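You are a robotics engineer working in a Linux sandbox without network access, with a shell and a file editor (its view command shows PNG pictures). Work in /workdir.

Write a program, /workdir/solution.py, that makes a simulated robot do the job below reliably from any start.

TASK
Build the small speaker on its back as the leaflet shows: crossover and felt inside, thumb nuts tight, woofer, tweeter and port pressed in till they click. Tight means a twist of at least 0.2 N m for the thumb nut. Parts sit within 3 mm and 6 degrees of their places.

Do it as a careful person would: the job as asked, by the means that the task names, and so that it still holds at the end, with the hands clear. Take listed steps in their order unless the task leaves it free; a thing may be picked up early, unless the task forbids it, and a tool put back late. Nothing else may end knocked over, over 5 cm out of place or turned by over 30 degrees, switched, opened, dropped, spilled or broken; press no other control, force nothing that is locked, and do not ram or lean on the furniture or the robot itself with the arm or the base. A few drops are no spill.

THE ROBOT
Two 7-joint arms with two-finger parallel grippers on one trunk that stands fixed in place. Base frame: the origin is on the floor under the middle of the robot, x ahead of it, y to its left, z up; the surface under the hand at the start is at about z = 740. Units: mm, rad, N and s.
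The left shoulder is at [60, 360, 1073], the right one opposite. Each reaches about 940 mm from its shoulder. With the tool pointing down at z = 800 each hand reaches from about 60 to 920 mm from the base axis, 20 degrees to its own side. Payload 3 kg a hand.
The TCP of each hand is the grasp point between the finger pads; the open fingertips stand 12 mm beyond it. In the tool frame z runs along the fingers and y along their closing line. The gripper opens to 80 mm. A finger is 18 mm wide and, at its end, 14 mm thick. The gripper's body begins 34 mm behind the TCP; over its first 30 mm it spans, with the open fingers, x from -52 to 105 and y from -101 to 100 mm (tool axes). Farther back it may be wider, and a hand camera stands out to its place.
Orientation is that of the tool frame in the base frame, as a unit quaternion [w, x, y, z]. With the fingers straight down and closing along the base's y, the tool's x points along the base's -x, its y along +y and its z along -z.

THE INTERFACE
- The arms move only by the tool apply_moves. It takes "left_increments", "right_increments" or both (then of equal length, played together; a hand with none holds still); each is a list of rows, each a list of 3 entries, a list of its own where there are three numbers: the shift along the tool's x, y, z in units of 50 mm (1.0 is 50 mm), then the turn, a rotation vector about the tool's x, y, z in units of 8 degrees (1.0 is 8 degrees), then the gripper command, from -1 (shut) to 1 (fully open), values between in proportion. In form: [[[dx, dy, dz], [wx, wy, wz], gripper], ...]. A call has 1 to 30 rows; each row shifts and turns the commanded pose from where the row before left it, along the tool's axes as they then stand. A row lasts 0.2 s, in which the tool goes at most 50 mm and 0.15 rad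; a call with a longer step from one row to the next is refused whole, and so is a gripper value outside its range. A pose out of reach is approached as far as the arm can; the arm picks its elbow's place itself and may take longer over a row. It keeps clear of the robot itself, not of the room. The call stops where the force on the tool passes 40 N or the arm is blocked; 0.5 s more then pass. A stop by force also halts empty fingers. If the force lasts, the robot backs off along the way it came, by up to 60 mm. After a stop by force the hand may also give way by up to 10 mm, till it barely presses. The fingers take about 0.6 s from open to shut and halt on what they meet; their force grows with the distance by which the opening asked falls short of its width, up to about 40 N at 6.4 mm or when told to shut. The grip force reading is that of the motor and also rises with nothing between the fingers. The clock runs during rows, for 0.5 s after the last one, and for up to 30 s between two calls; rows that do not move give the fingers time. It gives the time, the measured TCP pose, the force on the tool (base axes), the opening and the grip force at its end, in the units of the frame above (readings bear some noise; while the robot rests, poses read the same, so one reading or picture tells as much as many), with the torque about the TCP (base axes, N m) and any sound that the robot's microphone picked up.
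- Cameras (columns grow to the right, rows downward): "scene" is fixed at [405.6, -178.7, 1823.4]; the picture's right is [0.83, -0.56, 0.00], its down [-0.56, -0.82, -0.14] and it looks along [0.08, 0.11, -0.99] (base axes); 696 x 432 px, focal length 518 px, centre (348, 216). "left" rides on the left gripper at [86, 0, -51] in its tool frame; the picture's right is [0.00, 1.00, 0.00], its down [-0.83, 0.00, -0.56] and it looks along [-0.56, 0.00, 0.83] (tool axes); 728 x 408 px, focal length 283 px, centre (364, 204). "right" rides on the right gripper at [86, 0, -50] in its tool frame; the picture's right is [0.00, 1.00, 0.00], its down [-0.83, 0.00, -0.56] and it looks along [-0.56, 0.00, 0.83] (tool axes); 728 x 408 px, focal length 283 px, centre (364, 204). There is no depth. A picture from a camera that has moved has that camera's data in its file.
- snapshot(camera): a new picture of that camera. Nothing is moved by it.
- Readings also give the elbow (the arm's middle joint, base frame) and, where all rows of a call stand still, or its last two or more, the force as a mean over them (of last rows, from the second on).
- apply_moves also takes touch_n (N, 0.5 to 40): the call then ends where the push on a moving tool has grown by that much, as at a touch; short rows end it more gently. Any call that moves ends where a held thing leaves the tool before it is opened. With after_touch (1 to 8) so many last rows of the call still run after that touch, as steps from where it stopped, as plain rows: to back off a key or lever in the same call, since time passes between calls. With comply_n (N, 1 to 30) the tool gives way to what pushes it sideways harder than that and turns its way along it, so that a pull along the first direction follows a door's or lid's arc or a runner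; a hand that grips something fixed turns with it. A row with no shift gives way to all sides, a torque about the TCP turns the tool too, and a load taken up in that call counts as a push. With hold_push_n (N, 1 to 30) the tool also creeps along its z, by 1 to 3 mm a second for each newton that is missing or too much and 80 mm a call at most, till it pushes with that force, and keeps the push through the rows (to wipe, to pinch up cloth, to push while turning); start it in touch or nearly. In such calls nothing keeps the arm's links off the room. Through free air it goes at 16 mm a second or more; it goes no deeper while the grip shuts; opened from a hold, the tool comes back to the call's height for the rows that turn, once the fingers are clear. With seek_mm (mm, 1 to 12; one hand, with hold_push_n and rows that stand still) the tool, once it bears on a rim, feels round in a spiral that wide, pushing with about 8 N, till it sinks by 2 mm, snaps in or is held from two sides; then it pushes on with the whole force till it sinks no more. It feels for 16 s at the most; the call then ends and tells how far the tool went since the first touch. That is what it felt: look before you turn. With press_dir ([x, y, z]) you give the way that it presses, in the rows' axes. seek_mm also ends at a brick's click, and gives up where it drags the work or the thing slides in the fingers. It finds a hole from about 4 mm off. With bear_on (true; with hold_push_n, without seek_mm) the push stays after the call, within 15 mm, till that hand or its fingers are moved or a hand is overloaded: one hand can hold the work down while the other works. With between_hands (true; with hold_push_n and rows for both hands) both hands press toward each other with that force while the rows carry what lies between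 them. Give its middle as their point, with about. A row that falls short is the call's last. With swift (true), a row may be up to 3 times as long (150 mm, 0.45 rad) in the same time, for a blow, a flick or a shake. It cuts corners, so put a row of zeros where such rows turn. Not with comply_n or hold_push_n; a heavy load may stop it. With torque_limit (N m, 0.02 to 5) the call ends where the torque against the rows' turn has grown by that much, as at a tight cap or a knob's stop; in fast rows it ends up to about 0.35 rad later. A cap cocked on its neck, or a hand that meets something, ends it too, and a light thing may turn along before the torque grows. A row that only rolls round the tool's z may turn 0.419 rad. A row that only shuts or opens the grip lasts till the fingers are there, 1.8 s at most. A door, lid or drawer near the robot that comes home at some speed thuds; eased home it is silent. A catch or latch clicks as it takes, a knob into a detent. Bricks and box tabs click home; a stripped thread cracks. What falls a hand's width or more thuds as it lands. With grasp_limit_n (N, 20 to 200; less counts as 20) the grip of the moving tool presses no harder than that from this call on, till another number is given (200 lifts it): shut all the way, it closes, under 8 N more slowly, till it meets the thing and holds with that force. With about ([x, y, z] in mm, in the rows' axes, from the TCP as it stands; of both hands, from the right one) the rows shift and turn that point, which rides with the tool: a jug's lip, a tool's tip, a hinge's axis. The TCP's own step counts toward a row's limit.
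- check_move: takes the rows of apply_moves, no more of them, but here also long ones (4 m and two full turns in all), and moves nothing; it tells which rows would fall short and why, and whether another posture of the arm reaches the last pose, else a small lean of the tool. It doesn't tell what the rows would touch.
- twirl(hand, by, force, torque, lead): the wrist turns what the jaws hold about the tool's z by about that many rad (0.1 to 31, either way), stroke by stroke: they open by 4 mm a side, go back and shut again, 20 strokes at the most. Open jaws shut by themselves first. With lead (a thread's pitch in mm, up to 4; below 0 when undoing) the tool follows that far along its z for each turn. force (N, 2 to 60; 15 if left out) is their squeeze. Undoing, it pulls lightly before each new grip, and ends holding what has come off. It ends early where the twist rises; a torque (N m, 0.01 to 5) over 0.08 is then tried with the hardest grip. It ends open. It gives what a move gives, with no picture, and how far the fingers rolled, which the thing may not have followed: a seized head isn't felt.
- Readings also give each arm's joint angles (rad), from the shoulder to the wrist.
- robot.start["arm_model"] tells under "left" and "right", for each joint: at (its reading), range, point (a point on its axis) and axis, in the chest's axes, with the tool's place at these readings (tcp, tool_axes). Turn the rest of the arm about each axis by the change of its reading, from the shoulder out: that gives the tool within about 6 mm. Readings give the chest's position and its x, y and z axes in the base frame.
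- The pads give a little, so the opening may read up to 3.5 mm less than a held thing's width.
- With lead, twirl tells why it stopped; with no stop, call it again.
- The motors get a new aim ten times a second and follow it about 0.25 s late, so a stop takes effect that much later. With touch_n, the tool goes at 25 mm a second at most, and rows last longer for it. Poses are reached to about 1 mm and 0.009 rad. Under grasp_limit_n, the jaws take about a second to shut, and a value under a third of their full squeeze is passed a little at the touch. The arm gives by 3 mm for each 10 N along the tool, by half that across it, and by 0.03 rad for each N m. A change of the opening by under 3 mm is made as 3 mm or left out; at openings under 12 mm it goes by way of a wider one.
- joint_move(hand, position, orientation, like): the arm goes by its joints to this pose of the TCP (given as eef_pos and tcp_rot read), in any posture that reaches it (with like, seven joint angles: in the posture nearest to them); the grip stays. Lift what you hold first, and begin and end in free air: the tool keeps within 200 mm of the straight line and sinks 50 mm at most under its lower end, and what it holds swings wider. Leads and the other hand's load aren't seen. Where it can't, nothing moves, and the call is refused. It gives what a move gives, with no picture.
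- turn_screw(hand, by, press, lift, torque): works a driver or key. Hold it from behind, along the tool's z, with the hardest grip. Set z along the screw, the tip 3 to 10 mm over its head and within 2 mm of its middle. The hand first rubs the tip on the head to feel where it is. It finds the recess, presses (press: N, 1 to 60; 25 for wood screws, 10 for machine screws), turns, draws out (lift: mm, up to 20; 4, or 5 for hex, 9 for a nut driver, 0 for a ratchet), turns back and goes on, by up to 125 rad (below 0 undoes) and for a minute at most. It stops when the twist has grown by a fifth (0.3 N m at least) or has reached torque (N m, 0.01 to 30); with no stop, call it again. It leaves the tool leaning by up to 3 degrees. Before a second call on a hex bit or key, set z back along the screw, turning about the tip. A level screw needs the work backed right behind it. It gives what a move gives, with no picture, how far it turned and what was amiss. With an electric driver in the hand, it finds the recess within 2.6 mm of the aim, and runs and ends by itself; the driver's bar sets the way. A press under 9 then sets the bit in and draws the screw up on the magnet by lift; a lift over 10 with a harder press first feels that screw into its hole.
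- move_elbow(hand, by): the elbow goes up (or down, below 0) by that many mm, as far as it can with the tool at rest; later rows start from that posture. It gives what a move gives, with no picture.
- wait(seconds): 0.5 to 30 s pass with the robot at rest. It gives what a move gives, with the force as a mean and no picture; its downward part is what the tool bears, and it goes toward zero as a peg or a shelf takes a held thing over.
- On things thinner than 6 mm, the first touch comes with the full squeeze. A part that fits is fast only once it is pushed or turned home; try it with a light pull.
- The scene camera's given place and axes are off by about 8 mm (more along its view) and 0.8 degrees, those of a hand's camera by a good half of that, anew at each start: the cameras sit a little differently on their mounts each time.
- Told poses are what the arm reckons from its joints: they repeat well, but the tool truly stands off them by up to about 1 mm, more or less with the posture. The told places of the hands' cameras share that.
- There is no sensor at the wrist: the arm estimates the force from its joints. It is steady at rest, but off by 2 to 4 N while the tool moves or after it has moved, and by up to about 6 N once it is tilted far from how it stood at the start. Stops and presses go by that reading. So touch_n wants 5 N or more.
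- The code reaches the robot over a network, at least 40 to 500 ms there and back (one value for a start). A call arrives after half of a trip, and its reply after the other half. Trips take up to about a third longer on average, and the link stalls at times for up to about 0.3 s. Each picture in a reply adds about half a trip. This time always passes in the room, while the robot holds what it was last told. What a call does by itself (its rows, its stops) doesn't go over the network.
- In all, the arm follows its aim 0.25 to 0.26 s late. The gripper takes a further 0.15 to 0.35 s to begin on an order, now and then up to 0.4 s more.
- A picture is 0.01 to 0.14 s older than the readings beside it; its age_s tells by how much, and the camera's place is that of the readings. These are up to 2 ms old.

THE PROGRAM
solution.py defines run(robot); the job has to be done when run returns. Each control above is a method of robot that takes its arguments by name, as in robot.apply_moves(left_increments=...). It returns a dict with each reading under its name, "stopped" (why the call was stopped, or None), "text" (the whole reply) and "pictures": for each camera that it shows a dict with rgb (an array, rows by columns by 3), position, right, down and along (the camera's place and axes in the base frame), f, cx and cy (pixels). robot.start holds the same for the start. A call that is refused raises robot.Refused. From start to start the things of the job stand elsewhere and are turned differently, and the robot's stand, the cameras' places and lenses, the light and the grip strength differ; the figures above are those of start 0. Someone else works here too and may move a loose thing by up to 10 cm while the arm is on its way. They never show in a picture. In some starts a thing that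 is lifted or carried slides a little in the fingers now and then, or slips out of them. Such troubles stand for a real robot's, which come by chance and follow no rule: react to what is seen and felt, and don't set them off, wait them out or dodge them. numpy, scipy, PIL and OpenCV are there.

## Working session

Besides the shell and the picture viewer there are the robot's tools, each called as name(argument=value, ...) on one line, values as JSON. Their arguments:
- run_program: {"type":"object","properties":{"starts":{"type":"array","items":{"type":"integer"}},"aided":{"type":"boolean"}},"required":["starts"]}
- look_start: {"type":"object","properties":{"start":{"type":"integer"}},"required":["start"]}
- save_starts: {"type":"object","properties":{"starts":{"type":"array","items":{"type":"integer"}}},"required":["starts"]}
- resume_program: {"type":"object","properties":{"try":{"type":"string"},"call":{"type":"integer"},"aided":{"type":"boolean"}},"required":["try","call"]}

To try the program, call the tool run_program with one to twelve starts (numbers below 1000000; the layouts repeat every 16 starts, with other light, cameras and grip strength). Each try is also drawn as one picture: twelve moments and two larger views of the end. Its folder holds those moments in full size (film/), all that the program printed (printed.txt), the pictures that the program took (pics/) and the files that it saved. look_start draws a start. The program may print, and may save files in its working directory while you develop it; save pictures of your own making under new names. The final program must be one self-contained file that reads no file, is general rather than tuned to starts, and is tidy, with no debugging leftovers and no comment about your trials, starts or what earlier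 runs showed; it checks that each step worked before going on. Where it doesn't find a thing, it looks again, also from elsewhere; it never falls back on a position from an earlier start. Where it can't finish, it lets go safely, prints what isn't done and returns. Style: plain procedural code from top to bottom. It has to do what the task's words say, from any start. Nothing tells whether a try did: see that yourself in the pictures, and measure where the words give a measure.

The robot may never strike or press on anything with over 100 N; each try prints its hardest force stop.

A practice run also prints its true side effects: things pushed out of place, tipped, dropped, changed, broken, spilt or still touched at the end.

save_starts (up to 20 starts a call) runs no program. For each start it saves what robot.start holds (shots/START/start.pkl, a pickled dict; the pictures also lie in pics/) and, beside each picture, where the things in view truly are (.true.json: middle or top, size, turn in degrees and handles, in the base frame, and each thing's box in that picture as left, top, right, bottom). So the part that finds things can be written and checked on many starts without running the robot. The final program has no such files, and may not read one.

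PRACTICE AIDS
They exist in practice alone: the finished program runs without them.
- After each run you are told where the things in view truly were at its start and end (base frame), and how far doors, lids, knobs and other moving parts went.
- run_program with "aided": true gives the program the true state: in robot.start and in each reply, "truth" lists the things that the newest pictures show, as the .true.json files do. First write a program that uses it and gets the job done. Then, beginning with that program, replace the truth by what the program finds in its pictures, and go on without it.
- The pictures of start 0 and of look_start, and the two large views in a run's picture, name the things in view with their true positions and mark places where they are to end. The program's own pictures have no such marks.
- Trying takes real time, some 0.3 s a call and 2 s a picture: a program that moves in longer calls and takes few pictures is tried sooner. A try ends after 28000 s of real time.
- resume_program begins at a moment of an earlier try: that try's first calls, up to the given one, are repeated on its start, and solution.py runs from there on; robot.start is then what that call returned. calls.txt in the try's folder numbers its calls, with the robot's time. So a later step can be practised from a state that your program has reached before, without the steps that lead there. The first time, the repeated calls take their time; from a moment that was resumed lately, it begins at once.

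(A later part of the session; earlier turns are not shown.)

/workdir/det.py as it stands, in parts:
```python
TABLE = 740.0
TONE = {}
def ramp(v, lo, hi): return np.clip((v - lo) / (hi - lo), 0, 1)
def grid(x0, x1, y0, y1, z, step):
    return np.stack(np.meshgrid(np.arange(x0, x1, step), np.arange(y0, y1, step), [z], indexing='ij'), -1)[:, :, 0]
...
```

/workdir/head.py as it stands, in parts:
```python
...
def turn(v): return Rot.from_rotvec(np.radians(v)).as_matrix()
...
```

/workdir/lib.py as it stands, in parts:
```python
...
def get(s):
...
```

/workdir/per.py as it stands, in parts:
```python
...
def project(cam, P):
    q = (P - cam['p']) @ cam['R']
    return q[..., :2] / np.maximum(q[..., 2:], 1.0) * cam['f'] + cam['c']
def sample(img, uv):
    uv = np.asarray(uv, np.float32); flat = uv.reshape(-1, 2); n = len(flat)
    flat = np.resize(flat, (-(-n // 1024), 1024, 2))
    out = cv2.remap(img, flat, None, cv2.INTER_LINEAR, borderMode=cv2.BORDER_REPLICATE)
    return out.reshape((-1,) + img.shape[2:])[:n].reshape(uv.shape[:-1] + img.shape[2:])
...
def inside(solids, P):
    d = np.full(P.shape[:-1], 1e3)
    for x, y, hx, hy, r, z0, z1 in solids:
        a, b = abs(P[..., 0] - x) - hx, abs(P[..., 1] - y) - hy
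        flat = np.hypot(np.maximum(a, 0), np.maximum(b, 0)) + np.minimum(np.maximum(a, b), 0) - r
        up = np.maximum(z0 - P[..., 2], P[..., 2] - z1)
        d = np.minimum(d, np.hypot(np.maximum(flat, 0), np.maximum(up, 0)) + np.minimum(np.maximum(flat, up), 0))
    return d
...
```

```bash
cd /workdir && cat plan.py && cat aid.py && cat lib.py && cat build.sh && cat vis.py tools.py show.py
```

```text
def hand_solids(gap):
    fingers = [(0, s * (gap + t) / 2, 10, t / 2, 0, z, 300) for s in (1, -1) for t, z in ((15, -12), (19, 3), (22, 8), (26, 14))]
    return fingers + [(0, 0, 8, 93, 10, 33, 300), (0, 0, 18, 91, 12, 54, 300), (-40, 0, 13, 17, 0, 45, 300), (75, 0, 43, 17, 0, 46, 300), (0, 0, 0, 0, 55, 110, 300)]
def clearance(q, gap, cloud):
    return inside(hand_solids(gap), (cloud - q[:3]) @ axes(q) * [1, 1, -1]).min()
def points_of(name, x):
    solids = {'baffle': [(0, 0, 62, 98, 0, 0, 9)], 'cabinet': [(0, 0, 62, 98, 0, 0, 78)] + [(a, b, 0, 0, 3, 78, 99) for a in (47, -47) for b in (83, -83)]}.get(name, SOLIDS[name])
    return place(x, np.vstack([contour(*s[:5], z)[0] for s in solids for z in np.arange(s[6], s[5], -20)]))
NAME={'speaker cabinet':'cabinet','crossover board':'crossover','felt block':'felt','baffle board':'baffle','woofer':'woofer','tweeter':'tweeter','port tube':'port','thumb nut':'nut'}
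np.set_printoptions(precision=2, suppress=True, linewidth=170)
TRUE = []
def tpose(t):
    x=np.r_[t['centre'][:2],t['foot_top_z'][0],t['yaw']].astype(float)
    if t['name']=='speaker cabinet': x[:3]=place(x,np.array([0,-6.,0]))
    return x
def see(h, name='x'):
    r = shot(h, name)
    for t in r.get('truth') or []:
        if t['name'] in NAME:
            n, x = NAME[t['name']], tpose(t)
            TRUE[:] = [o for o in TRUE if not (o[0] == n and (n != 'nut' or np.linalg.norm(o[1][:2] - x[:2]) < 15))] + [(n, x, t['tilt'])]
    pic = r['pictures'][h]
    if h not in MOUNT: return pic
    cam = camera(h, pic); cam['open'] = open_view(h, pic, S['r'][h + '_grip_width'])
    S['keep'][-1]['mount'] = MOUNT[h]
    return cam
def true(n): return [o[1].copy() for o in TRUE if o[0] == n]
def tilt(n): return [o[2] for o in TRUE if o[0] == n]
def wrap(a, m=360): return (a + m / 2) % m - m / 2
def extra(r): return [l for l in r['text'].split('\n') if not l.startswith(('left_', 'right_', 'chest', 'clock', 'truth'))]
def say(tag, h='right'):
    r = S['r']; print(tag, measured(h).round(1), 'F', r[h + '_force'], 'T', r[h + '_wrist_torque'], 'w', r[h + '_grip_width'], r[h + '_finger_force'], 't', r['clock'], r['stopped'], extra(r))
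def begin_aided(robot):
    begin(robot)
    h = 'right'; pics = []
    for p in ([440, -320, 1040], [500, -30, 1040], [720, -60, 1040], [720, -320, 1040]):
        go(h, pose(p)); pics.append(see(h, 'survey'))
    print('mount', calibrate(h, pics))
def cloud_without(x0):
    P = np.vstack([points_of(n, x) for n, x, _ in TRUE if np.linalg.norm(x[:3] - x0[:3]) > 5])
    return P[np.linalg.norm(P[:, :2] - x0[:2], axis=1) < 200]
def pick(h, name, x0, height, gap, rel=None, shut=0, offset=0, **kw):
    cloud = cloud_without(x0)
    yaws = np.arange(-110, 91, 10) if rel is None else [y for y in wrap(x0[3] + np.array(rel)) if -125 < y < 100]
    score = [min(clearance(pose(x0[:3] + [0, 0, height], y), gap, cloud), 12) - abs(y) / 100 for y in yaws]
    yaw = yaws[int(np.argmax(score))]; print('pick', name, yaw, np.round(max(score), 1), 'stretch', round(stretch(h, pose(x0[:3] + [0, 0, height], yaw))))
    go(h, pose([*AT[h][:2], max(AT[h][2], 900)], AT[h][3]), pose([x0[0], x0[1], 900], yaw), pose([x0[0], x0[1], 865], yaw), gap=gap)
    x = fit(name, [see(h, name)], x0, firm=3)[0]
    if rel is not None: yaw += x[3] - x0[3]
    else: x[3] = x0[3]
    p = np.array([x[0], x[1], x0[2] + height]) + turn([0, 0, yaw]) @ [offset, 0, 0]
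    go(h, pose(p + [0, 0, 25], yaw))
    x1 = fit(name, [see(h, name)], x, firm=3)[0]; print('  seen', x - x0, x1 - x0)
    p[:2] += x1[:2] - x[:2]
    go(h, pose(p, yaw), step=12)
    grip(h, shut, **kw); say('  grip', h)
    go(h, pose([p[0], p[1], 900], yaw))
    cam = see(h, name + ' held')
    xh = fit(name, [cam], x1 + [0, 0, 900 - p[2], 0], firm=5)[0]
    off = turn([0, 0, -yaw]) @ (xh[:3] - AT[h][:3]); print('  held', off, wrap(xh[3] - yaw), 'w', S['r'][h + '_grip_width'], tilt(name))
    return off, wrap(xh[3] - yaw)
def look_cabinet(h):
    c0 = true('cabinet')[0]; cams = []
    for dx in (-20, 40):
        go(h, pose([c0[0] + dx, c0[1], 935], wrap(c0[3] + 90, 180))); cams.append(see(h, 'cabinet'))
    cab = fit('cabinet', cams, c0)[0]; print('cab', cab, c0)
    return cab
def still(h, n=3): return {h + '_increments': [[[0, 0, 0], [0, 0, 0], GAP[h] / 40 - 1]] * n}
def seek(h, push=8, mm=4):
    call('apply_moves', **still(h), hold_push_n=push, seek_mm=mm); say('  seek', h); AT[h] = measured(h)
def report(*names): print('  truth', [(n, [x.tolist() for x in true(n)], tilt(n)) for n in names])
def up(h, z=900): go(h, np.r_[AT[h][:2], z, AT[h][3], 0, 0])
import os; os.environ['OMP_NUM_THREADS']='1'
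for f in ('head','per','det','plan'): exec(open(f'/workdir/{f}.py').read())
import glob
from tools import montage
from PIL import Image
np.set_printoptions(precision=2, suppress=True, linewidth=170)
NAME={'speaker cabinet':'cabinet','crossover board':'crossover','felt block':'felt','baffle board':'baffle','woofer':'woofer','tweeter':'tweeter','port tube':'port','thumb nut':'nut'}
def tpose(t):
    x=np.r_[t['centre'][:2],t['foot_top_z'][0],t['yaw']].astype(float)
    if t['name']=='speaker cabinet': x[:3]=place(x,np.array([0,-6.,0]))
    return x
def get(s):
    run=glob.glob(f'runs/00[789]_start{s}')[0]
    K=pickle.load(open(run+'/keep.pkl','rb'));TT=K[-1]['truth'];K=[k for k in K[:-1] if k['hand']!='scene']
    for h in ('left','right'): MOUNT[h]=np.load(f'tmp/cal{s}{h}.npy')
    for k in K:
        k['cam']=camera(k['hand'],k['pic']); k['cam']['open']=open_view(k['hand'],k['pic'],80)
    for h in ('left','right'): learn_tone(h,[k['cam'] for k in K if k['hand']==h and k['name']=='survey'])
    for k in K: k['cam'].update(tints(k['hand'],k['cam']['img']))
    return K,[(NAME[t['name']],tpose(t)) for t in TT if t['name'] in NAME],TT
COL=dict(yellow=(255,220,0),red=(255,0,0),green=(0,255,0),grey=(60,90,255),white=(255,255,255),brown=(150,80,30))
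def paint(c): return np.clip(sum(c[k][...,None]*np.array(v) for k,v in COL.items()),0,255).astype(np.uint8)
#!/bin/bash
cat head.py per.py plan.py aid.py $1 > solution.py
import json, numpy as np, cv2
from PIL import Image
from scipy.spatial.transform import Rotation as Rot
from scipy.ndimage import map_coordinates
from scipy.optimize import least_squares
np.set_printoptions(precision=2, suppress=True, linewidth=150)
def loadpic(fn):
    p=json.load(open(fn+'.json')); p['rgb']=np.array(Image.open(fn+'.png').convert('RGB')); return p
def mkcam(pic,m=np.zeros(6)):
    R=Rot.from_matrix(np.array([pic['right'],pic['down'],pic['along']],float).T).as_matrix()
    return dict(p=np.array(pic['position'],float)+R@m[:3],R=R@Rot.from_rotvec(m[3:]).as_matrix(),f=pic['f'],c=np.array([pic['cx'],pic['cy']])-0.5,rgb=pic['rgb'])
def proj(c,P):
    q=(np.asarray(P,float)-c['p'])@c['R']
    return q[...,:2]/q[...,2:]*c['f']+c['c']
def rect(c,ctr,yaw,z,hx,hy,res):
    a=np.radians(yaw);ex=np.array([np.cos(a),np.sin(a),0]);ey=np.array([-np.sin(a),np.cos(a),0])
    u=np.arange(-hx,hx+1e-6,res);v=np.arange(hy,-hy-1e-6,-res)
    P=np.array([ctr[0],ctr[1],z])+u[None,:,None]*ex+v[:,None,None]*ey
    uv=proj(c,P).astype(np.float32)
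    return cv2.remap(c['rgb'],uv[...,0],uv[...,1],cv2.INTER_CUBIC)
def grid(im,hx,hy,res,step=10):
    im=im.copy()
    for x in np.arange(-(hx//step)*step,hx,step):
        for y in np.arange(-(hy//step)*step,hy,step):
            cv2.circle(im,(int(round((x+hx)/res)),int(round((hy-y)/res))),1 if (x%50 or y%50) else 3,(0,255,255),-1)
    return im
def feat(c):
    if 'F' not in c:
        c['F']=cv2.GaussianBlur(c['rgb'].astype(np.float32),(0,0),0.8)
    return c['F']
def finger_mask(uv):
    u=abs(uv[...,0]-364);v=uv[...,1]
    return (v>290)&(u>105)&(u<200+(v-290)*1.0)
def search(c,P,T,span):
    uv=proj(c,P);t=proj(c,P+T*0.1)-uv;t/=np.linalg.norm(t,axis=1,keepdims=True)+1e-12
    n=np.c_[-t[:,1],t[:,0]]
    s=np.arange(-span-1,span+1.01,.25)
    pr=0
    for k in (-1,0,1):
        Q=(uv[:,None]+n[:,None]*s[None,:,None]+t[:,None]*k).astype(np.float32)
        pr=pr+cv2.remap(feat(c),Q[...,0],Q[...,1],cv2.INTER_CUBIC,borderMode=cv2.BORDER_REPLICATE)/3
    g=np.linalg.norm(pr[:,4:]-pr[:,:-4],axis=2);ss=s[2:-2]
    i=g[:,1:-1].argmax(1)+1;r=np.arange(len(P))
    a,b,d=g[r,i-1],g[r,i],g[r,i+1]
    off=ss[i]+.25*np.clip(.5*(a-d)/np.minimum(a-2*b+d,-1e-6),-1,1)
    H,W=c['rgb'].shape[:2]
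    ok=(b>=a)&(b>=d)&(b>4)&(uv[:,0]>4)&(uv[:,0]<W-5)&(uv[:,1]>4)&(uv[:,1]<H-5)&~finger_mask(uv)
    return uv+n*off[:,None],n,np.where(ok,np.minimum(b/15,1),0)
def frame(x,y,yaw,z=0):
    return np.array([x,y,z]),Rot.from_euler('z',yaw,degrees=True).as_matrix()
def circ(x,y,r,n):
    a=np.arange(n)*2*np.pi/n;N=np.c_[np.cos(a),np.sin(a),0*a]
    return N*r+[x,y,0],N
def box(hx,hy,step=4,m=2):
    P=[];N=[]
    for s in (1,-1):
        for t in np.linspace(-hy+m,hy-m,step): P.append([s*hx,t,0]);N.append([s,0,0])
        for t in np.linspace(-hx+m,hx-m,step): P.append([t,s*hy,0]);N.append([0,s,0])
    return np.array(P,float),np.array(N,float)
def tang(N): return np.c_[-N[:,1],N[:,0],0*N[:,0]]
def draw(c,P,sc=2,W=None):
    im=cv2.resize(c['rgb'],None,fx=sc,fy=sc,interpolation=cv2.INTER_CUBIC)
    for k,q in enumerate(proj(c,P)):
        if abs(q).max()<2000: cv2.circle(im,(int(round(((q[0]+.5)*sc-.5)*16)),int(round(((q[1]+.5)*sc-.5)*16))),14,(0,255,255) if W is None or W[k]>0 else (255,0,255),-1,cv2.LINE_AA,4)
    return im
import pickle, json, numpy as np, cv2
from PIL import Image
def load(s): return pickle.load(open(f'shots/{s}/start.pkl','rb'))
def truth(s):
    out=[]
    for c in ('scene','left','right'):
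        for t in json.load(open(f'shots/{s}/pics/000_{c}.true.json'))['things']:
            if not any(t['name']==o['name'] and t['centre']==o['centre'] for o in out): out.append(t)
    return out
def montage(ims,cols,fn,scale=1):
    h=max(i.shape[0] for i in ims); w=max(i.shape[1] for i in ims)
    rows=(len(ims)+cols-1)//cols
    M=np.zeros((rows*h,cols*w,3),np.uint8)
    for k,i in enumerate(ims):
        if i.ndim==2: i=np.dstack([i]*3)
        M[k//cols*h:k//cols*h+i.shape[0],k%cols*w:k%cols*w+i.shape[1]]=i
    if scale!=1: M=cv2.resize(M,None,fx=scale,fy=scale,interpolation=cv2.INTER_CUBIC if scale>1 else cv2.INTER_AREA)
    Image.fromarray(M).save(fn)
import sys,pickle,glob,numpy as np,cv2
from tools import montage
run=glob.glob(f'runs/{sys.argv[1]}*')[0]
K=[k for k in pickle.load(open(run+'/keep.pkl','rb')) if 'pic' in k]
print([(i,k['name']) for i,k in enumerate(K)])
idx=[int(a) for a in sys.argv[2].split(',')]
sc=float(sys.argv[3]) if len(sys.argv)>3 else 1
crop=[int(a) for a in sys.argv[4].split(',')] if len(sys.argv)>4 else [0,728,0,408]
montage([K[i]['pic']['rgb'][crop[2]:crop[3],crop[0]:crop[1]] for i in idx],2 if len(idx)>1 else 1,'tmp/a.png',sc)
```

```bash
cd /workdir && cat e1.py && cat e2.py && cat tmp/t4.py && ls tmp runs shots | head -120
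```

```text
def run(robot):
    begin(robot)
    go('left', pose([400, 400, 1080]))
    begin_aided(robot)
    h = 'right'
    cab = look_cabinet(h)
    off, dyaw = pick(h, 'crossover', true('crossover')[0], 30, 45, (0, 90, 180, 270))
    tgt = place(cab, np.array([0, 46., 0])); yaw = wrap(cab[3] - dyaw + 45, 180) - 45
    if yaw > 45: yaw -= 180
    p = tgt - turn([0, 0, yaw]) @ off
    go(h, pose([p[0], p[1], 900], yaw), pose([p[0], p[1], 805], yaw))
    go(h, pose([p[0], p[1], 780], yaw), touch_n=6, step=3); say('touch')
    if AT[h][2] + off[2] > 759: seek(h)
    grip(h, 40); up(h); see(h, 'after'); report('crossover', 'cabinet')
    off, dyaw = pick(h, 'felt', true('felt')[0], 28, 75, (90, 270), shut=48)
    tgt = place(cab, np.array([0, -44., 0])); yaw = wrap(cab[3] - dyaw, 180)
    p = tgt - turn([0, 0, yaw]) @ off
    go(h, pose([p[0], p[1], 900], yaw), pose([p[0], p[1], 805], yaw))
    go(h, pose([p[0], p[1], 789], yaw), touch_n=6, step=5); say('touch'); see(h, 'in'); report('felt')
    grip(h, 60); say('open'); see(h, 'in'); report('felt')
    up(h); see(h, 'after'); report('felt')
    # baffle
    b0 = true('baffle')[0]; yaw = wrap(b0[3] + 90, 180) - 90
    p = place(b0, np.array([0, 11.4, 0]))
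    go(h, pose([p[0], p[1], 900], yaw), gap=78); cams = [see(h, 'baffle')]
    go(h, pose([p[0], p[1], 840], yaw)); cams.append(see(h, 'baffle'))
    b = fit('baffle', cams, b0, firm=2)[0]; print('baffle', b, b0); yaw += b[3] - b0[3]
    p = place(b, np.array([0, 11.4, 0]))
    go(h, pose([p[0], p[1], 795], yaw))
    go(h, pose([p[0], p[1], 768], yaw), touch_n=8, step=6); say('down'); see(h, 'baffle')
    grip(h, 0); say('grip'); z0 = AT[h][2]
    up(h); cam = see(h, 'held'); report('baffle')
    bh = fit('baffle', [cam], b + [0, 0, 900 - z0, 0], firm=0.3)[0]
    off = turn([0, 0, -yaw]) @ (bh[:3] - AT[h][:3]); dyaw = wrap(bh[3] - yaw); print('held', off, dyaw)
    yaw = wrap(cab[3] - dyaw); p = cab[:3] - turn([0, 0, yaw]) @ off
    go(h, pose([p[0], p[1], 900], yaw), pose([p[0], p[1], 852], yaw)); see(h, 'over')
    go(h, pose([p[0], p[1], 818], yaw), touch_n=6, step=3); say('touch'); see(h, 'over')
    if AT[h][2] + off[2] > 820: seek(h)
    see(h, 'in'); report('baffle', 'cabinet')
    grip(h, 78); up(h); see(h, 'after'); report('baffle', 'cabinet')
    # nut
    off, dyaw = pick(h, 'nut', true('nut')[0], 14, 45)
    yaw = 0; p = place(cab, np.array([47, -83., 0])) - turn([0, 0, yaw]) @ off
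    go(h, pose([p[0], p[1], 900], yaw), pose([p[0], p[1], 862], yaw)); see(h, 'over')
    go(h, pose([p[0], p[1], 835], yaw), touch_n=6, step=2); say('touch'); see(h, 'over'); report('nut')
    dump()
def run(robot):
    begin(robot); h='right'; MOUNT[h]=np.array([ 0.91, -3.27, -0.63, -0.45, -0.08,  0.39])
    go(h, pose([560,-120,1000])); see(h)
    for name, top, y, gap in (('port',36,12.2,50),('woofer',38,-44,80),('tweeter',22,58,62)):
        off, dyaw = pick(h, name, true(name)[0], top+6, gap)
        b=true('baffle')[0]; yaw=0
        p = place(b, np.array([0, y, 0])) - turn([0, 0, yaw]) @ off
        go(h, pose([p[0], p[1], 900], yaw), pose([p[0], p[1], 832-off[2]], yaw)); see(h, 'over'); report(name)
        go(h, pose([p[0], p[1], 835], yaw), touch_n=6, step=4); say('touch'); see(h, 'in'); report(name)
        for k in range(9):
            r=go(h, AT[h]-[0,0,1.5,0,0,0]); print('   ', measured(h)[:3], r[h+'_force'], r['stopped'], [l for l in extra(r) if 'joints' not in l])
            AT[h][2]=min(AT[h][2], S.get('z',1e9)-1.5) if k else AT[h][2]; S['z']=AT[h][2]
            if r[h+'_force'][2]>30 or r['stopped']: break
        see(h,'in'); report(name)
        grip(h,gap); up(h); see(h,'after'); report(name,'cabinet')
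    dump()
import sys; sys.path.insert(0,'.')
from vis import *; from tools import *; import per,data
R={};E={}
for s in range(16,32):
    K,T,_=data.get(s)
    for name,x0 in T:
        cams=[k['cam'] for k in K if k['name'] not in('survey','scene') and data.NAME.get(k['name'],k['name'])==name and np.linalg.norm(k['at'][:2]-x0[:2])<(120 if name!='nut' else 40)]
        if not cams: continue
        x,seen=per.fit(name,cams,x0)
        R.setdefault(name,[]).append(x-x0)
        for c,P,uv,n,w,KK in seen:
            Rz=per.turn([0,0,x[3]]);PP,TT,_=per.outline(name,(c['p']-x[:3])@Rz)
            W=per.place(x,P);u0=per.project(c,W)
            N=np.zeros_like(P)
            for k,e in enumerate(per.EDGES[name]):
                Pk,Nk=per.contour(*e[:6]);i=KK==k
                N[i]=Nk[np.linalg.norm(P[i][:,None]-Pk,axis=2).argmin(1)] if i.any() else 0
            J=np.c_[[((per.project(c,W+d*.1)-u0)*n).sum(1)*10 for d in (N@Rz.T,np.array([0,0,1.]),Rz[:,0],Rz[:,1])]].T
            E.setdefault(name,[]).append(np.c_[KK,w,((uv-u0)*n).sum(1),J])
for name in R:
    print(name,len(R[name]),'mean',np.mean(R[name],0),'sd',np.std(R[name],0),'max',np.abs(R[name]).max(0))
    A=np.vstack(E[name])
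    for k,e in enumerate(per.EDGES[name]):
        B=A[A[:,0]==k];nj=2 if e[0]==e[1]==0 else 4
        r=least_squares(lambda d:np.r_[(B[:,3:3+nj]@d-B[:,2])*B[:,1],d*.5],np.zeros(nj),loss='cauchy',f_scale=.5)
        print('    ',e,'w %.2f'%B[:,1].mean(),'dr,dz,dx,dy',r.x,'inl %.2f'%np.mean(abs(B[:,3:3+nj]@r.x-B[:,2])[B[:,1]>0]<.7))
runs:
002_start1
003_start0
004_start0
005_start0
006_start0
007_start16
007_start17
008_start18
008_start19
008_start20
008_start21
008_start22
008_start23
008_start24
009_start25
009_start26
009_start27
009_start28
009_start29
009_start30
009_start31
010_start0
011_start0
012_start0
013_start14
014_start14
015_start14
016_start14
017_start14
018_start14
019_start14
020_start14

shots:
0
1
10
11
12
13
14
15
2
3
4
5
6
7
8
9

tmp:
D.pkl
a.png
cal16left.npy
cal16right.npy
cal17left.npy
cal17right.npy
cal18left.npy
cal18right.npy
cal19left.npy
cal19right.npy
cal20left.npy
cal20right.npy
cal21left.npy
cal21right.npy
cal22left.npy
cal22right.npy
cal23left.npy
cal23right.npy
cal24left.npy
cal24right.npy
cal25left.npy
cal25right.npy
cal26left.npy
cal26right.npy
cal27left.npy
cal27right.npy
cal28left.npy
cal28right.npy
cal29left.npy
cal29right.npy
cal30left.npy
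cal30right.npy
cal31left.npy
cal31right.npy
collect.py
fitb.py
fitf.py
line.py
m0.png
m1.png
m2.png
t1.py
t2.py
t3.py
t4.py
t5.py
```

View /workdir/start0/pics/000_scene.png

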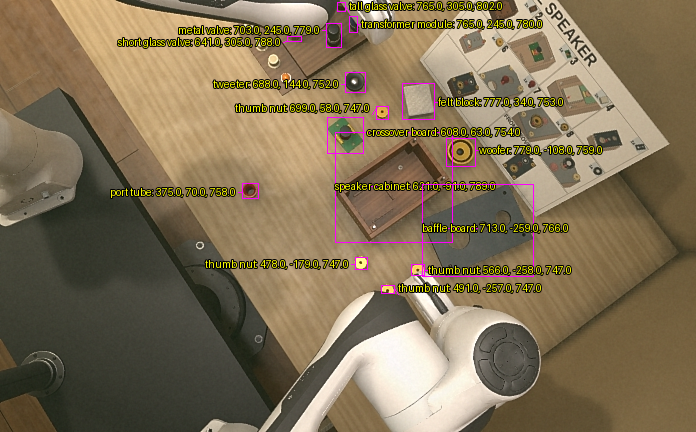

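```bash
cd /workdir && cat > tmp/l1.py <<'E'
import sys; sys.path.insert(0,'.')
from lib import *
for s in range(16,32):
    K,T,TT=get(s)
    print(s-16, ' '.join(f"{n[:3]}({x[0]:.0f},{x[1]:.0f}"+(f",{x[3]:.0f})" if n in('cabinet','baffle','felt','crossover') else ')') for n,x in sorted(T,key=lambda t:t[0])))
    if s==16:
        for t in TT: print('   ',t)
        print([(k['name'],k['hand'],k['at'].round()) for k in K])
E
python tmp/l1.py
```

```text
0 baf(713,-260,-102) cab(615,-91,-89) cro(608,63,95) fel(777,33,-25) nut(699,57) nut(491,-257) nut(478,-179) nut(566,-258) por(375,70) twe(688,144) woo(779,-109)
    {'name': 'speaker cabinet', 'centre': [621.0, -91.0, 789.0], 'size': [124.0, 208.0, 99.0], 'yaw': -89.0, 'tilt': 0, 'foot_top_z': [740.0, 839.0]}
    {'name': 'crossover board', 'centre': [608.0, 63.0, 754.0], 'size': [70.0, 44.0, 28.0], 'yaw': 95.0, 'tilt': 0, 'foot_top_z': [740.0, 768.0]}
    {'name': 'felt block', 'centre': [777.0, 33.0, 753.0], 'size': [56.0, 66.0, 26.0], 'yaw': -25.0, 'tilt': 0, 'foot_top_z': [740.0, 766.0]}
    {'name': 'baffle board', 'centre': [713.0, -260.0, 766.0], 'size': [124.0, 196.0, 9.0], 'yaw': -102.0, 'tilt': 0, 'foot_top_z': [762.0, 771.0]}
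    {'name': 'woofer', 'centre': [779.0, -109.0, 759.0], 'size': [58.0, 58.0, 38.0], 'yaw': -8.0, 'tilt': 0, 'foot_top_z': [740.0, 778.0]}
    {'name': 'tweeter', 'centre': [688.0, 144.0, 752.0], 'size': [42.0, 42.0, 24.0], 'yaw': -95.0, 'tilt': 0, 'foot_top_z': [740.0, 764.0]}
    {'name': 'port tube', 'centre': [375.0, 70.0, 758.0], 'size': [31.0, 31.0, 36.0], 'yaw': 104.0, 'tilt': 0, 'foot_top_z': [740.0, 776.0]}
    {'name': 'thumb nut', 'centre': [699.0, 57.0, 747.0], 'size': [25.0, 25.0, 14.0], 'yaw': 177.0, 'tilt': 0, 'foot_top_z': [740.0, 754.0]}
    {'name': 'thumb nut', 'centre': [491.0, -257.0, 747.0], 'size': [25.0, 25.0, 14.0], 'yaw': -178.0, 'tilt': 0, 'foot_top_z': [740.0, 754.0]}
    {'name': 'thumb nut', 'centre': [478.0, -179.0, 747.0], 'size': [25.0, 25.0, 14.0], 'yaw': -108.0, 'tilt': 0, 'foot_top_z': [740.0, 754.0]}
    {'name': 'thumb nut', 'centre': [566.0, -258.0, 747.0], 'size': [25.0, 25.0, 14.0], 'yaw': 108.0, 'tilt': 0, 'foot_top_z': [740.0, 754.0]}
    {'name': 'lamp lens', 'centre': [572.0, 234.0, 754.0], 'size': [22.0, 22.0, 20.0], 'yaw': -90.0, 'tilt': 0, 'foot_top_z': [744.0, 764.0]}
    {'name': 'control knob', 'centre': [572.0, 281.0, 754.0], 'size': [27.0, 26.0, 20.0], 'yaw': -90.0, 'tilt': 0, 'foot_top_z': [744.0, 764.0]}
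    {'name': 'short glass valve', 'centre': [641.0, 305.0, 788.0], 'size': [32.0, 32.0, 84.0], 'yaw': -90.0, 'tilt': 0, 'foot_top_z': [746.0, 829.0]}
    {'name': 'control knob', 'centre': [572.0, 328.0, 754.0], 'size': [27.0, 26.0, 20.0], 'yaw': -90.0, 'tilt': 0, 'foot_top_z': [744.0, 764.0]}
    {'name': 'metal valve', 'centre': [703.0, 245.0, 779.0], 'size': [32.0, 32.0, 66.0], 'yaw': -90.0, 'tilt': 0, 'foot_top_z': [746.0, 812.0]}
    {'name': 'transformer module', 'centre': [765.0, 245.0, 780.0], 'size': [35.0, 35.0, 68.0], 'yaw': -90.0, 'tilt': 0, 'foot_top_z': [746.0, 814.0]}
    {'name': 'tall glass valve', 'centre': [765.0, 305.0, 802.0], 'size': [43.0, 43.0, 112.0], 'yaw': -90.0, 'tilt': 0, 'foot_top_z': [746.0, 858.0]}
    {'name': 'transformer module', 'centre': [703.0, 305.0, 775.0], 'size': [35.0, 35.0, 58.0], 'yaw': -90.0, 'tilt': 0, 'foot_top_z': [746.0, 804.0]}
    {'name': 'control knob', 'centre': [572.0, 375.0, 754.0], 'size': [27.0, 26.0, 20.0], 'yaw': -90.0, 'tilt': 0, 'foot_top_z': [744.0, 764.0]}
    {'name': 'baffle rest', 'centre': [692.0, -255.0, 751.0], 'size': [100.0, 121.0, 22.0], 'yaw': -102.0, 'tilt': 0, 'foot_top_z': [740.0, 762.0]}
    {'name': 'leaflet', 'centre': [934.0, -100.0, 873.0], 'size': [420.0, 193.0, 265.0], 'yaw': -90.0, 'tilt': 0, 'foot_top_z': [740.0, 1005.0]}
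[('survey', 'left', array([ 430.,  130., 1040.,    0.,    0.,    0.])), ('survey', 'left', array([ 720.,  130., 1040.,    0.,    0.,    0.])), ('survey', 'right', array([ 440., -320., 1040.,    0.,    0.,    0.])), ('survey', 'right', array([ 430.,  -60., 1040.,    0.,    0.,    0.])), ('survey', 'right', array([ 720.,  -60., 1040.,    0.,    0.,    0.])), ('survey', 'right', array([ 720., -320., 1040.,    0.,    0.,    0.])), ('baffle', 'right', array([ 713., -260.,  890.,  -90.,    0.,    0.])), ('baffle', 'right', array([ 713., -260.,  890.,    0.,    0.,    0.])), ('baffle', 'right', array([ 713., -260.,  890.,   90.,    0.,    0.])), ('baffle', 'right', array([ 713., -256.,  894.,  171.,    1.,   -0.])), ('cabinet', 'right', array([601., -91., 935.,   0.,   0.,   0.])), ('cabinet', 'right', array([651., -91., 935.,   0.,   0.,   0.])), ('cabinet', 'right', array([561., -91., 935.,   0.,   0.,   0.])), ('felt block', 'right', array([758.,   3., 875.,   0.,   0.,   0.])), ('felt block', 'right', array([744.,  29., 875.,   0.,   0.,   0.])), ('woofer', 'right', array([ 808., -113.,  875.,    0.,    0.,    0.])), ('woofer', 'right', array([ 754., -109.,  875.,    0.,    0.,    0.])), ('thumb nut', 'right', array([ 501., -257.,  875.,    0.,    0.,    0.])), ('thumb nut', 'right', array([ 488., -179.,  875.,    0.,    0.,    0.])), ('thumb nut', 'right', array([ 576., -258.,  875.,    0.,    0.,    0.])), ('crossover board', 'left', array([648.,  63., 875.,   0.,   0.,   0.])), ('crossover board', 'left', array([583.,  63., 875.,   0.,   0.,   0.])), ('tweeter', 'left', array([728., 144., 875.,   0.,   0.,   0.])), ('tweeter', 'left', array([663., 144., 875.,   0.,   0.,   0.])), ('port tube', 'left', array([415.,  70., 875.,   0.,   0.,   0.])), ('port tube', 'left', array([350.,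  70., 875.,   0.,   0.,   0.])), ('thumb nut', 'left', array([709.,  57., 875.,   0.,   0.,   0.]))]
1 baf(773,-375,-87) cab(719,-220,-91) cro(500,-131,-111) fel(848,-83,-93) nut(881,53) nut(577,-182) nut(830,-485) nut(536,-281) por(592,65) twe(744,56) woo(741,-36)
2 baf(633,-276,-89) cab(642,-95,-93) cro(455,-1,-101) fel(764,30,-78) nut(663,9) nut(668,89) nut(786,-200) nut(459,-103) por(602,100) twe(725,124) woo(524,130)
3 baf(782,-316,-91) cab(788,-144,74) cro(867,5,-108) fel(568,-18,-88) nut(519,72) nut(736,8) nut(643,-315) nut(578,-378) por(556,-121) twe(773,104) woo(680,96)
4 baf(591,-308,-85) cab(637,-87,-85) cro(795,-139,-100) fel(718,125,-162) nut(542,-202) nut(787,12) nut(409,-174) nut(459,-37) por(698,49) twe(625,104) woo(435,44)
5 baf(642,-293,-91) cab(673,-117,-96) cro(488,18,-119) fel(710,98,174) nut(562,-1) nut(780,-2) nut(378,-235) nut(509,-177) por(449,-155) twe(810,97) woo(597,120)
6 baf(805,-268,-88) cab(796,-118,86) cro(528,-49,139) fel(834,54,-97) nut(580,-245) nut(774,138) nut(801,-409) nut(619,-4) por(619,144) twe(700,151) woo(744,23)
7 baf(596,-235,-89) cab(667,-62,-82) cro(437,-50,80) fel(918,185,72) nut(459,68) nut(601,105) nut(754,-308) nut(678,-415) por(440,116) twe(519,-6) woo(725,80)
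8 baf(750,-360,-115) cab(694,-159,-93) cro(655,103,-5) fel(783,0,-155) nut(544,-174) nut(674,7) nut(572,-402) nut(587,-258) por(772,95) twe(561,32) woo(481,-56)
9 baf(686,-306,-90) cab(631,-109,-88) cro(473,-139,80) fel(562,50,156) nut(779,-119) nut(675,49) nut(468,-286) nut(764,-208) por(450,47) twe(823,164) woo(769,56)
10 baf(665,-315,-79) cab(619,-106,-92) cro(585,150,95) fel(698,158,-79) nut(471,-20) nut(761,1) nut(532,-206) nut(446,-291) por(468,69) twe(761,78) woo(670,41)
11 baf(704,-292,-87) cab(672,-109,-81) cro(403,-86,166) fel(770,89,-96) nut(693,137) nut(523,72) nut(481,-41) nut(554,-290) por(484,-97) twe(584,87) woo(672,61)
12 baf(699,-303,-103) cab(659,-125,-90) cro(426,12,-139) fel(568,28,-84) nut(578,-308) nut(496,-158) nut(533,-308) nut(469,-248) por(772,22) twe(913,115) woo(688,95)
13 baf(631,-268,-103) cab(650,-83,-97) cro(634,120,161) fel(763,45,-101) nut(415,-83) nut(472,-75) nut(807,-71) nut(430,-163) por(524,56) twe(871,176) woo(411,86)
14 baf(690,-405,-80) cab(662,-210,-90) cro(655,-67,-95) fel(757,-62,-71) nut(503,-285) nut(481,-64) nut(448,-419) nut(438,-202) por(428,-44) twe(718,29) woo(628,40)
15 baf(693,-318,-87) cab(734,-142,-98) cro(533,-210,-124) fel(825,-5,-81) nut(550,-102) nut(656,66) nut(518,-343) nut(693,-444) por(781,99) twe(741,-10) woo(501,19)
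```

```bash
cd /workdir && cat > tmp/l2.py <<'E'
import sys; sys.path.insert(0,'.')
from lib import *
import re
for s in range(16,32):
    K,T,TT=get(s)
    print(s-16, sorted({x[2] for n,x in T}), [(t['name'][:7],t['centre'][:2],t['yaw']) for t in TT if t['name'] in('leaflet','lamp lens')])
    run=glob.glob(f'runs/00[789]_start{s}')[0]
    import os
    for f in ('log.txt','printed.txt'):
        if os.path.exists(run+'/'+f):
            L=[l for l in open(run+'/'+f) if l.startswith('go right') and ' 890.' in l]
            if L and s in (16,17,24,30): print('\n'.join(l[:330] for l in L[:4]))
E
python tmp/l2.py; cat tmp/collect.py | tail -40
```

```text
0 [np.float64(740.0), np.float64(762.0)] [('lamp le', [572.0, 234.0], -90.0), ('leaflet', [934.0, -100.0], -90.0)]
go right [ 713. -260.  890.  180.    0.    0.] err [ 0.4  4.2  4.4 -9.2  0.5 -0.4] stopped in row 12 (right hand): the arm was blocked (forearm on something outside); the commanded pose is now the measured one F [-2.6, -1.5, -0.5] w 80.0 t 36.8 elb [307.9, -427.2, 1275.1] ['the right forearm leant on something, up to 36 N', 'har
1 [np.float64(740.0), np.float64(762.0)] [('lamp le', [672.0, 134.0], -90.0), ('leaflet', [1025.0, -180.0], -90.0)]
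2 [np.float64(740.0), np.float64(762.0)] [('lamp le', [572.0, 234.0], -90.0), ('leaflet', [922.0, -60.0], -88.0)]
3 [np.float64(740.0), np.float64(762.0)] [('lamp le', [672.0, 184.0], -90.0), ('leaflet', [1024.0, -155.0], -91.0)]
4 [np.float64(740.0), np.float64(762.0)] [('lamp le', [572.0, 234.0], -90.0), ('leaflet', [934.0, -100.0], -90.0)]
5 [np.float64(740.0), np.float64(762.0)] [('lamp le', [572.0, 234.0], -90.0), ('leaflet', [920.0, -166.0], -86.0)]
6 [np.float64(740.0), np.float64(762.0)] [('lamp le', [672.0, 234.0], -90.0), ('leaflet', [1034.0, -100.0], -90.0)]
7 [np.float64(740.0), np.float64(762.0)] [('lamp le', [572.0, 234.0], -90.0), ('leaflet', [934.0, -100.0], -90.0)]
8 [np.float64(740.0), np.float64(762.0)] [('lamp le', [622.0, 184.0], -90.0), ('leaflet', [982.0, -202.0], -90.0)]
go right [ 750. -360.  890.   90.    0.    0.] err [-0.3  0.1 -0.6 -0.2 -0.3  0. ] None F [-0.4, -1.1, 0.8] w 80.0 t 19.8 elb [314.0, -406.8, 1273.0] [-0.291, 0.668, 0.347, 1.62, -0.272, 0.906, -1.41] []

go right [ 750. -360.  890.    0.    0.    0.] err [ 0.1  0.6 -0.5 -0.1 -0.1  0.1] None F [0.3, -1.0, 3.2] w 80.0 t 22.9 elb [313.8, -368.0, 1278.0] [-0.052, 0.637, 0.063, 1.627, -0.047, 0.881, 0.03] []

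go right [ 750. -360.  890.  -90.    0.    0.] err [-0.3  0.1 -0.4 -0.2  0.   0.3] None F [-0.3, -0.9, 0.6] w 80.0 t 25.9 elb [314.0, -334.0, 1276.9] [0.164, 0.644, -0.195, 1.628, 0.157, 0.885, 1.482] []

9 [np.float64(740.0), np.float64(762.0)] [('lamp le', [572.0, 234.0], -90.0), ('leaflet', [934.0, -100.0], -90.0)]
10 [np.float64(740.0), np.float64(762.0)] [('lamp le', [572.0, 234.0], -90.0), ('leaflet', [903.0, -80.0], -91.0)]
11 [np.float64(740.0), np.float64(762.0)] [('lamp le', [572.0, 234.0], -90.0), ('leaflet', [924.0, 3.0], -91.0)]
12 [np.float64(740.0), np.float64(762.0)] [('lamp le', [572.0, 184.0], -90.0), ('leaflet', [927.0, -143.0], -88.0)]
13 [np.float64(740.0), np.float64(762.0)] [('lamp le', [572.0, 234.0], -90.0), ('leaflet', [934.0, -100.0], -90.0)]
14 [np.float64(740.0), np.float64(762.0)] [('lamp le', [572.0, 134.0], -90.0), ('leaflet', [934.0, -200.0], -90.0)]
go right [ 690. -370.  890.   90.    0.    0.] err [-0.7 -0.8  0.6  0.2 -0.1  0.1] None F [-0.1, -0.3, -1.1] w 80.0 t 20.6 elb [275.0, -418.0, 1312.0] [-0.415, 0.511, 0.428, 1.902, -0.288, 0.791, -1.405] []

go right [ 690. -370.  890.    0.    0.    0.] err [ 0.   0.   0.7 -0.3 -0.1  0.1] None F [1.2, -0.4, -0.7] w 80.0 t 23.9 elb [276.0, -381.1, 1317.0] [-0.152, 0.475, 0.145, 1.904, -0.093, 0.771, 0.049] []

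go right [ 690. -370.  890.  -90.    0.    0.] err [ 0.3 -0.7  0.9 -0.2 -0.2  0. ] None F [-0.1, -0.7, -1.0] w 80.0 t 27.1 elb [276.9, -348.0, 1316.8] [0.106, 0.475, -0.133, 1.902, 0.087, 0.773, 1.499] []

15 [np.float64(740.0), np.float64(762.0)] [('lamp le', [622.0, 184.0], -90.0), ('leaflet', [984.0, -150.0], -90.0)]
def run(robot):
    begin(robot)
    T = []
    def see(h, name):
        for t in shot(h, name)['truth']:
            if not any(o['name'] == t['name'] and np.linalg.norm(np.array(o['centre']) - t['centre']) < 3 for o in T): T.append(t)
    go('right', pose([440, -330, 1060]))
    for p in ([430, 130, 1040], [720, 130, 1040]):
        go('left', pose(p)); see('left', 'survey')
    go('left', pose([400, 400, 1080]))
    see('scene', 'scene')
    for p in ([440, -320, 1040], [430, -60, 1040], [720, -60, 1040], [720, -320, 1040]):
        go('right', pose(p)); see('right', 'survey')
    get = lambda n: [t for t in T if t['name'] == n]
    def inreach(h, q):
        q = q.copy()
        while stretch(h, q) > 700: q[:2] += (SHOULDER[h][:2] - q[:2]) / np.linalg.norm(SHOULDER[h][:2] - q[:2]) * 3
        return q
    b = np.array(get('baffle board')[0]['centre']); c = np.array(get('speaker cabinet')[0]['centre'])
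    lx = get('leaflet')[0]['centre'][0] - 97
    for yaw in (90, 0, -90):
        go('right', pose([min(b[0], lx - 70), max(b[1], -370), 890], yaw), quiet=True); see('right', 'baffle')
    for dx, yaw in ((-20, 0), (30, 0), (-60, 0)):
        go('right', inreach('right', pose([c[0] + dx, c[1], 935], yaw)), quiet=True); see('right', 'cabinet')
    parts = [t for t in T if t['name'] in ('crossover board', 'felt block', 'woofer', 'tweeter', 'port tube', 'thumb nut')]
    for h in ('right', 'left'):
        for t in parts:
            p = np.array(t['centre'])
            if (p[1] < 40) != (h == 'right'): continue
            for dx in ((40, -25) if t['name'] != 'thumb nut' else (10,)):
                go(h, inreach(h, pose([min(p[0] + dx, lx - 10), max(p[1], -400), 875])), quiet=True); see(h, t['name'])
        go(h, pose([450, -330 if h == 'right' else 330, 1060]))
    S['keep'].append(dict(name='all', truth=T))
    dump()
```

```bash
cd /workdir && python - <<'E'
s=open('det.py').read()
s=s[:s.index('TONE = {}')]+s[s.index('TONE = {}'):]
s+='''
BOX = (0, 0, 62, 98, 0)
def disc(r, x=0, y=0): return (x, y, 0, 0, r)
# tint, height, shape, band of distances from the shape's edge, weight
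LOOKS = {
 'cabinet': [('brown', z, BOX, lo, hi, w) for z in (2, 78) for lo, hi, w in ((-12, 0, 0.45), (3, 15, -0.45))] + [('white', 16, disc(5, x, y), -9, 0, y / 400) for x in (27, -27) for y in (46, -46)],
 'baffle': [('grey', 9, BOX, -14, 0, 1), ('grey', 9, BOX, 4, 16, -0.6), ('grey', 4, disc(18, 0, -44), -99, 0, -0.2), ('grey', 4, disc(11, 0, 58), -99, 0, -0.1), ('grey', 9, disc(25, 0, -44), 1, 9, 0.1), ('grey', 9, disc(17, 0, 58), 1, 9, 0.1)],
 'woofer': [('yellow', 38, disc(28), -4, 0, 0.5), ('yellow', 33, disc(18), -10, 0, 0.6), ('yellow', 38, disc(22), -2, 1, -0.1), ('yellow', 34, disc(29), 6, 16, -1)],
 'crossover': [('green', 1, (0, 0, 35, 22, 0), -8, 0, 1.5), ('green', 1, (0, 0, 35, 22, 0), 3, 11, -1)],
 'felt': [('white', z, (0, 0, 28, 33, 0), lo, hi, w) for z in (0, 26) for lo, hi, w in ((-12, 0, 0.55), (3, 13, -0.55))],
 'port': [('red', 36, disc(15), -5, 0, 0.7), ('red', 10, disc(8), -9, 0, 0.3), ('red', 30, disc(15), 6, 16, -1)],
 'tweeter': [('grey', 22, disc(20), -8, 0, 1), ('grey', 20, disc(21), 6, 16, -1)],
 'nut': [('yellow', 14, disc(12), -7, 0, 0.7), ('yellow', 2, disc(10), -5, 0, 0.3), ('yellow', 10, disc(12), 5, 13, -1)],
 'leaflet': [('white', 8, (0, 5, 206, 3, 0), -9, 0, 0.6), ('white', 0, (0, -12, 206, 8, 0), -9, 0, -0.6)] + [('white', z, (s * x, z * 0.577, 6, 6, 0), -9, 0, w) for z in (10, 60, 110) for s in (1, -1) for x, w in ((203, 0.1), (219, -0.1))],
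 'rack': [('brown', 10, (0, 0, 95, 125, 0), -12, 0, 1), ('brown', 10, (0, 0, 95, 125, 0), 6, 20, -1)],
}
def evidence(cams, tint, P):
    seen = [sample(np.dstack([c[tint] * c['open'], c['open']]), project(c, P)) for c in cams]
    total = np.sum(seen, 0)
    return total[..., 0] / (total[..., 1] + 0.05)
def scores(name, cams, area, foot, yaws, step=2.0):
    reach = max(np.hypot(abs(s[0]) + s[2], abs(s[1]) + s[3]) + s[4] + hi for _, _, s, _, hi, _ in LOOKS[name])
    n = int(reach / step) + 1; m = n * step
    G = grid(area[0] - m, area[1] + m, area[2] - m, area[3] + m, foot, step); K = grid(-m, m + 0.1, -m, m + 0.1, 0, step)
    maps = {k: evidence(cams, k[0], G + [0, 0, k[1]]) for k in {layer[:2] for layer in LOOKS[name]}}
    out = []
    for yaw in yaws:
        L = K @ turn([0, 0, yaw]); kernels = dict.fromkeys(maps, 0)
        for tint, z, shape, lo, hi, w in LOOKS[name]:
            d = inside([shape + (-999, 999)], L); band = ramp(d, lo - step / 2, lo + step / 2) * ramp(d, hi + step / 2, hi - step / 2)
            kernels[tint, z] = kernels[tint, z] + w * band / band.sum()
        out.append(sum(cv2.matchTemplate(maps[k], kernels[k].astype(np.float32), cv2.TM_CCORR) for k in maps))
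    return np.array(out), G[n:-n, n:-n]
def search(name, cams, area, foot, yaws, step=2.0):
    score, G = scores(name, cams, area, foot, yaws, step)
    k, i, j = np.unravel_index(score.argmax(), score.shape)
    return np.r_[G[i, j], yaws[k]], score.max()
def around(x, d): return x[0] - d, x[0] + d + 0.1, x[1] - d, x[1] + d + 0.1
def blank(cams, P):
    for c in cams:
        Q = P[(P - c['p']) @ c['R'][:, 2] > 20]
        if len(Q):
            hull = cv2.convexHull(project(c, Q).round().astype(np.int32))
            for t in ('yellow', 'red', 'green', 'grey', 'white', 'brown'): cv2.fillConvexPoly(c[t], hull, 0)
'''
open('det.py','w').write(s)
E
cat > tmp/d1.py <<'E'
import sys,time; sys.path.insert(0,'.')
from lib import *
def wrap(a, m=360): return (a + m / 2) % m - m / 2
for s in range(int(sys.argv[1]),int(sys.argv[2])):
    K,T,TT=get(s); cams=[k['cam'] for k in K if k['name']=='survey']
    t=time.time(); out=[]
    L=[t for t in TT if t['name']=='leaflet'][0]; lamp=[t for t in TT if t['name']=='lamp lens'][0]['centre']
    for area,ref in (((700,1050,-330,130),(L['centre'][0]-96.5,L['centre'][1])),((700,1050,300,620),(lamp[0]+268,lamp[1]+259))):
        x,sc=search('leaflet',cams,area,TABLE,np.arange(-98,-81,2.),4); out.append(f'leaf {sc:.2f} {x[:2]-ref} {x[3]}')
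    x,sc=search('rack',cams,(500,900,100,450),TABLE,np.arange(-98,-81,4.),4); out.append(f'rack {sc:.2f} {x[:2]-lamp[:2]} {x[3]}')
    print(s,' | '.join(out),round(time.time()-t,1))
E
python tmp/d1.py 16 32
```

```text
16 leaf 1.01 [ 2.5 -2. ] -90.0 | leaf 0.94 [-4. -1.] -90.0 | rack 0.49 [100.  70.] -90.0 1.7
17 leaf 0.99 [ 3.5 -2. ] -90.0 | leaf 0.88 [-4. -1.] -90.0 | rack 0.48 [100.  70.] -90.0 1.6
18 leaf 1.02 [-1.5 -2. ] -88.0 | leaf 0.96 [-4. -1.] -90.0 | rack 0.52 [96. 70.] -90.0 1.8
19 leaf 0.86 [4.5 1. ] -92.0 | leaf 0.80 [0. 1.] -90.0 | rack 0.45 [100.  72.] -90.0 1.8
20 leaf 1.10 [2.5 2. ] -90.0 | leaf 0.97 [0. 3.] -90.0 | rack 0.47 [100.  74.] -90.0 1.6
21 leaf 0.99 [ 0.5 -4. ] -86.0 | leaf 0.95 [-4.  3.] -90.0 | rack 0.42 [100.  74.] -90.0 1.7
22 leaf 0.92 [ 2.5 -2. ] -90.0 | leaf 0.78 [ 0. -1.] -90.0 | rack 0.43 [96. 70.] -86.0 1.7
23 leaf 1.02 [ 2.5 -2. ] -90.0 | leaf 0.90 [ 0. -1.] -88.0 | rack 0.40 [100.  70.] -90.0 1.7
24 leaf 1.00 [-1.5  0. ] -90.0 | leaf 0.86 [-2. -3.] -90.0 | rack 0.47 [98. 68.] -90.0 1.8
25 leaf 1.12 [-1.5 -2. ] -90.0 | leaf 0.96 [ 0. -1.] -90.0 | rack 0.47 [96. 70.] -90.0 1.8
26 leaf 1.06 [1.5 2. ] -90.0 | leaf 0.95 [-4. -1.] -90.0 | rack 0.52 [100.  74.] -90.0 1.8
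27 leaf 0.93 [0.5 3. ] -92.0 | leaf 0.96 [ 0. -1.] -90.0 | rack 0.45 [100.  70.] -90.0 1.7
28 leaf 1.00 [ 1.5 -3. ] -88.0 | leaf 0.98 [-4.  1.] -90.0 | rack 0.46 [96. 76.] -90.0 1.7
29 leaf 1.03 [2.5 2. ] -90.0 | leaf 0.98 [0. 3.] -90.0 | rack 0.46 [100.  74.] -90.0 1.7
30 leaf 0.96 [-1.5  2. ] -90.0 | leaf 0.91 [-4. -1.] -90.0 | rack 0.51 [100.  70.] -90.0 1.8
31 leaf 0.93 [0.5 0. ] -90.0 | leaf 0.83 [-6. -3.] -90.0 | rack 0.42 [94. 72.] -90.0 1.8
```

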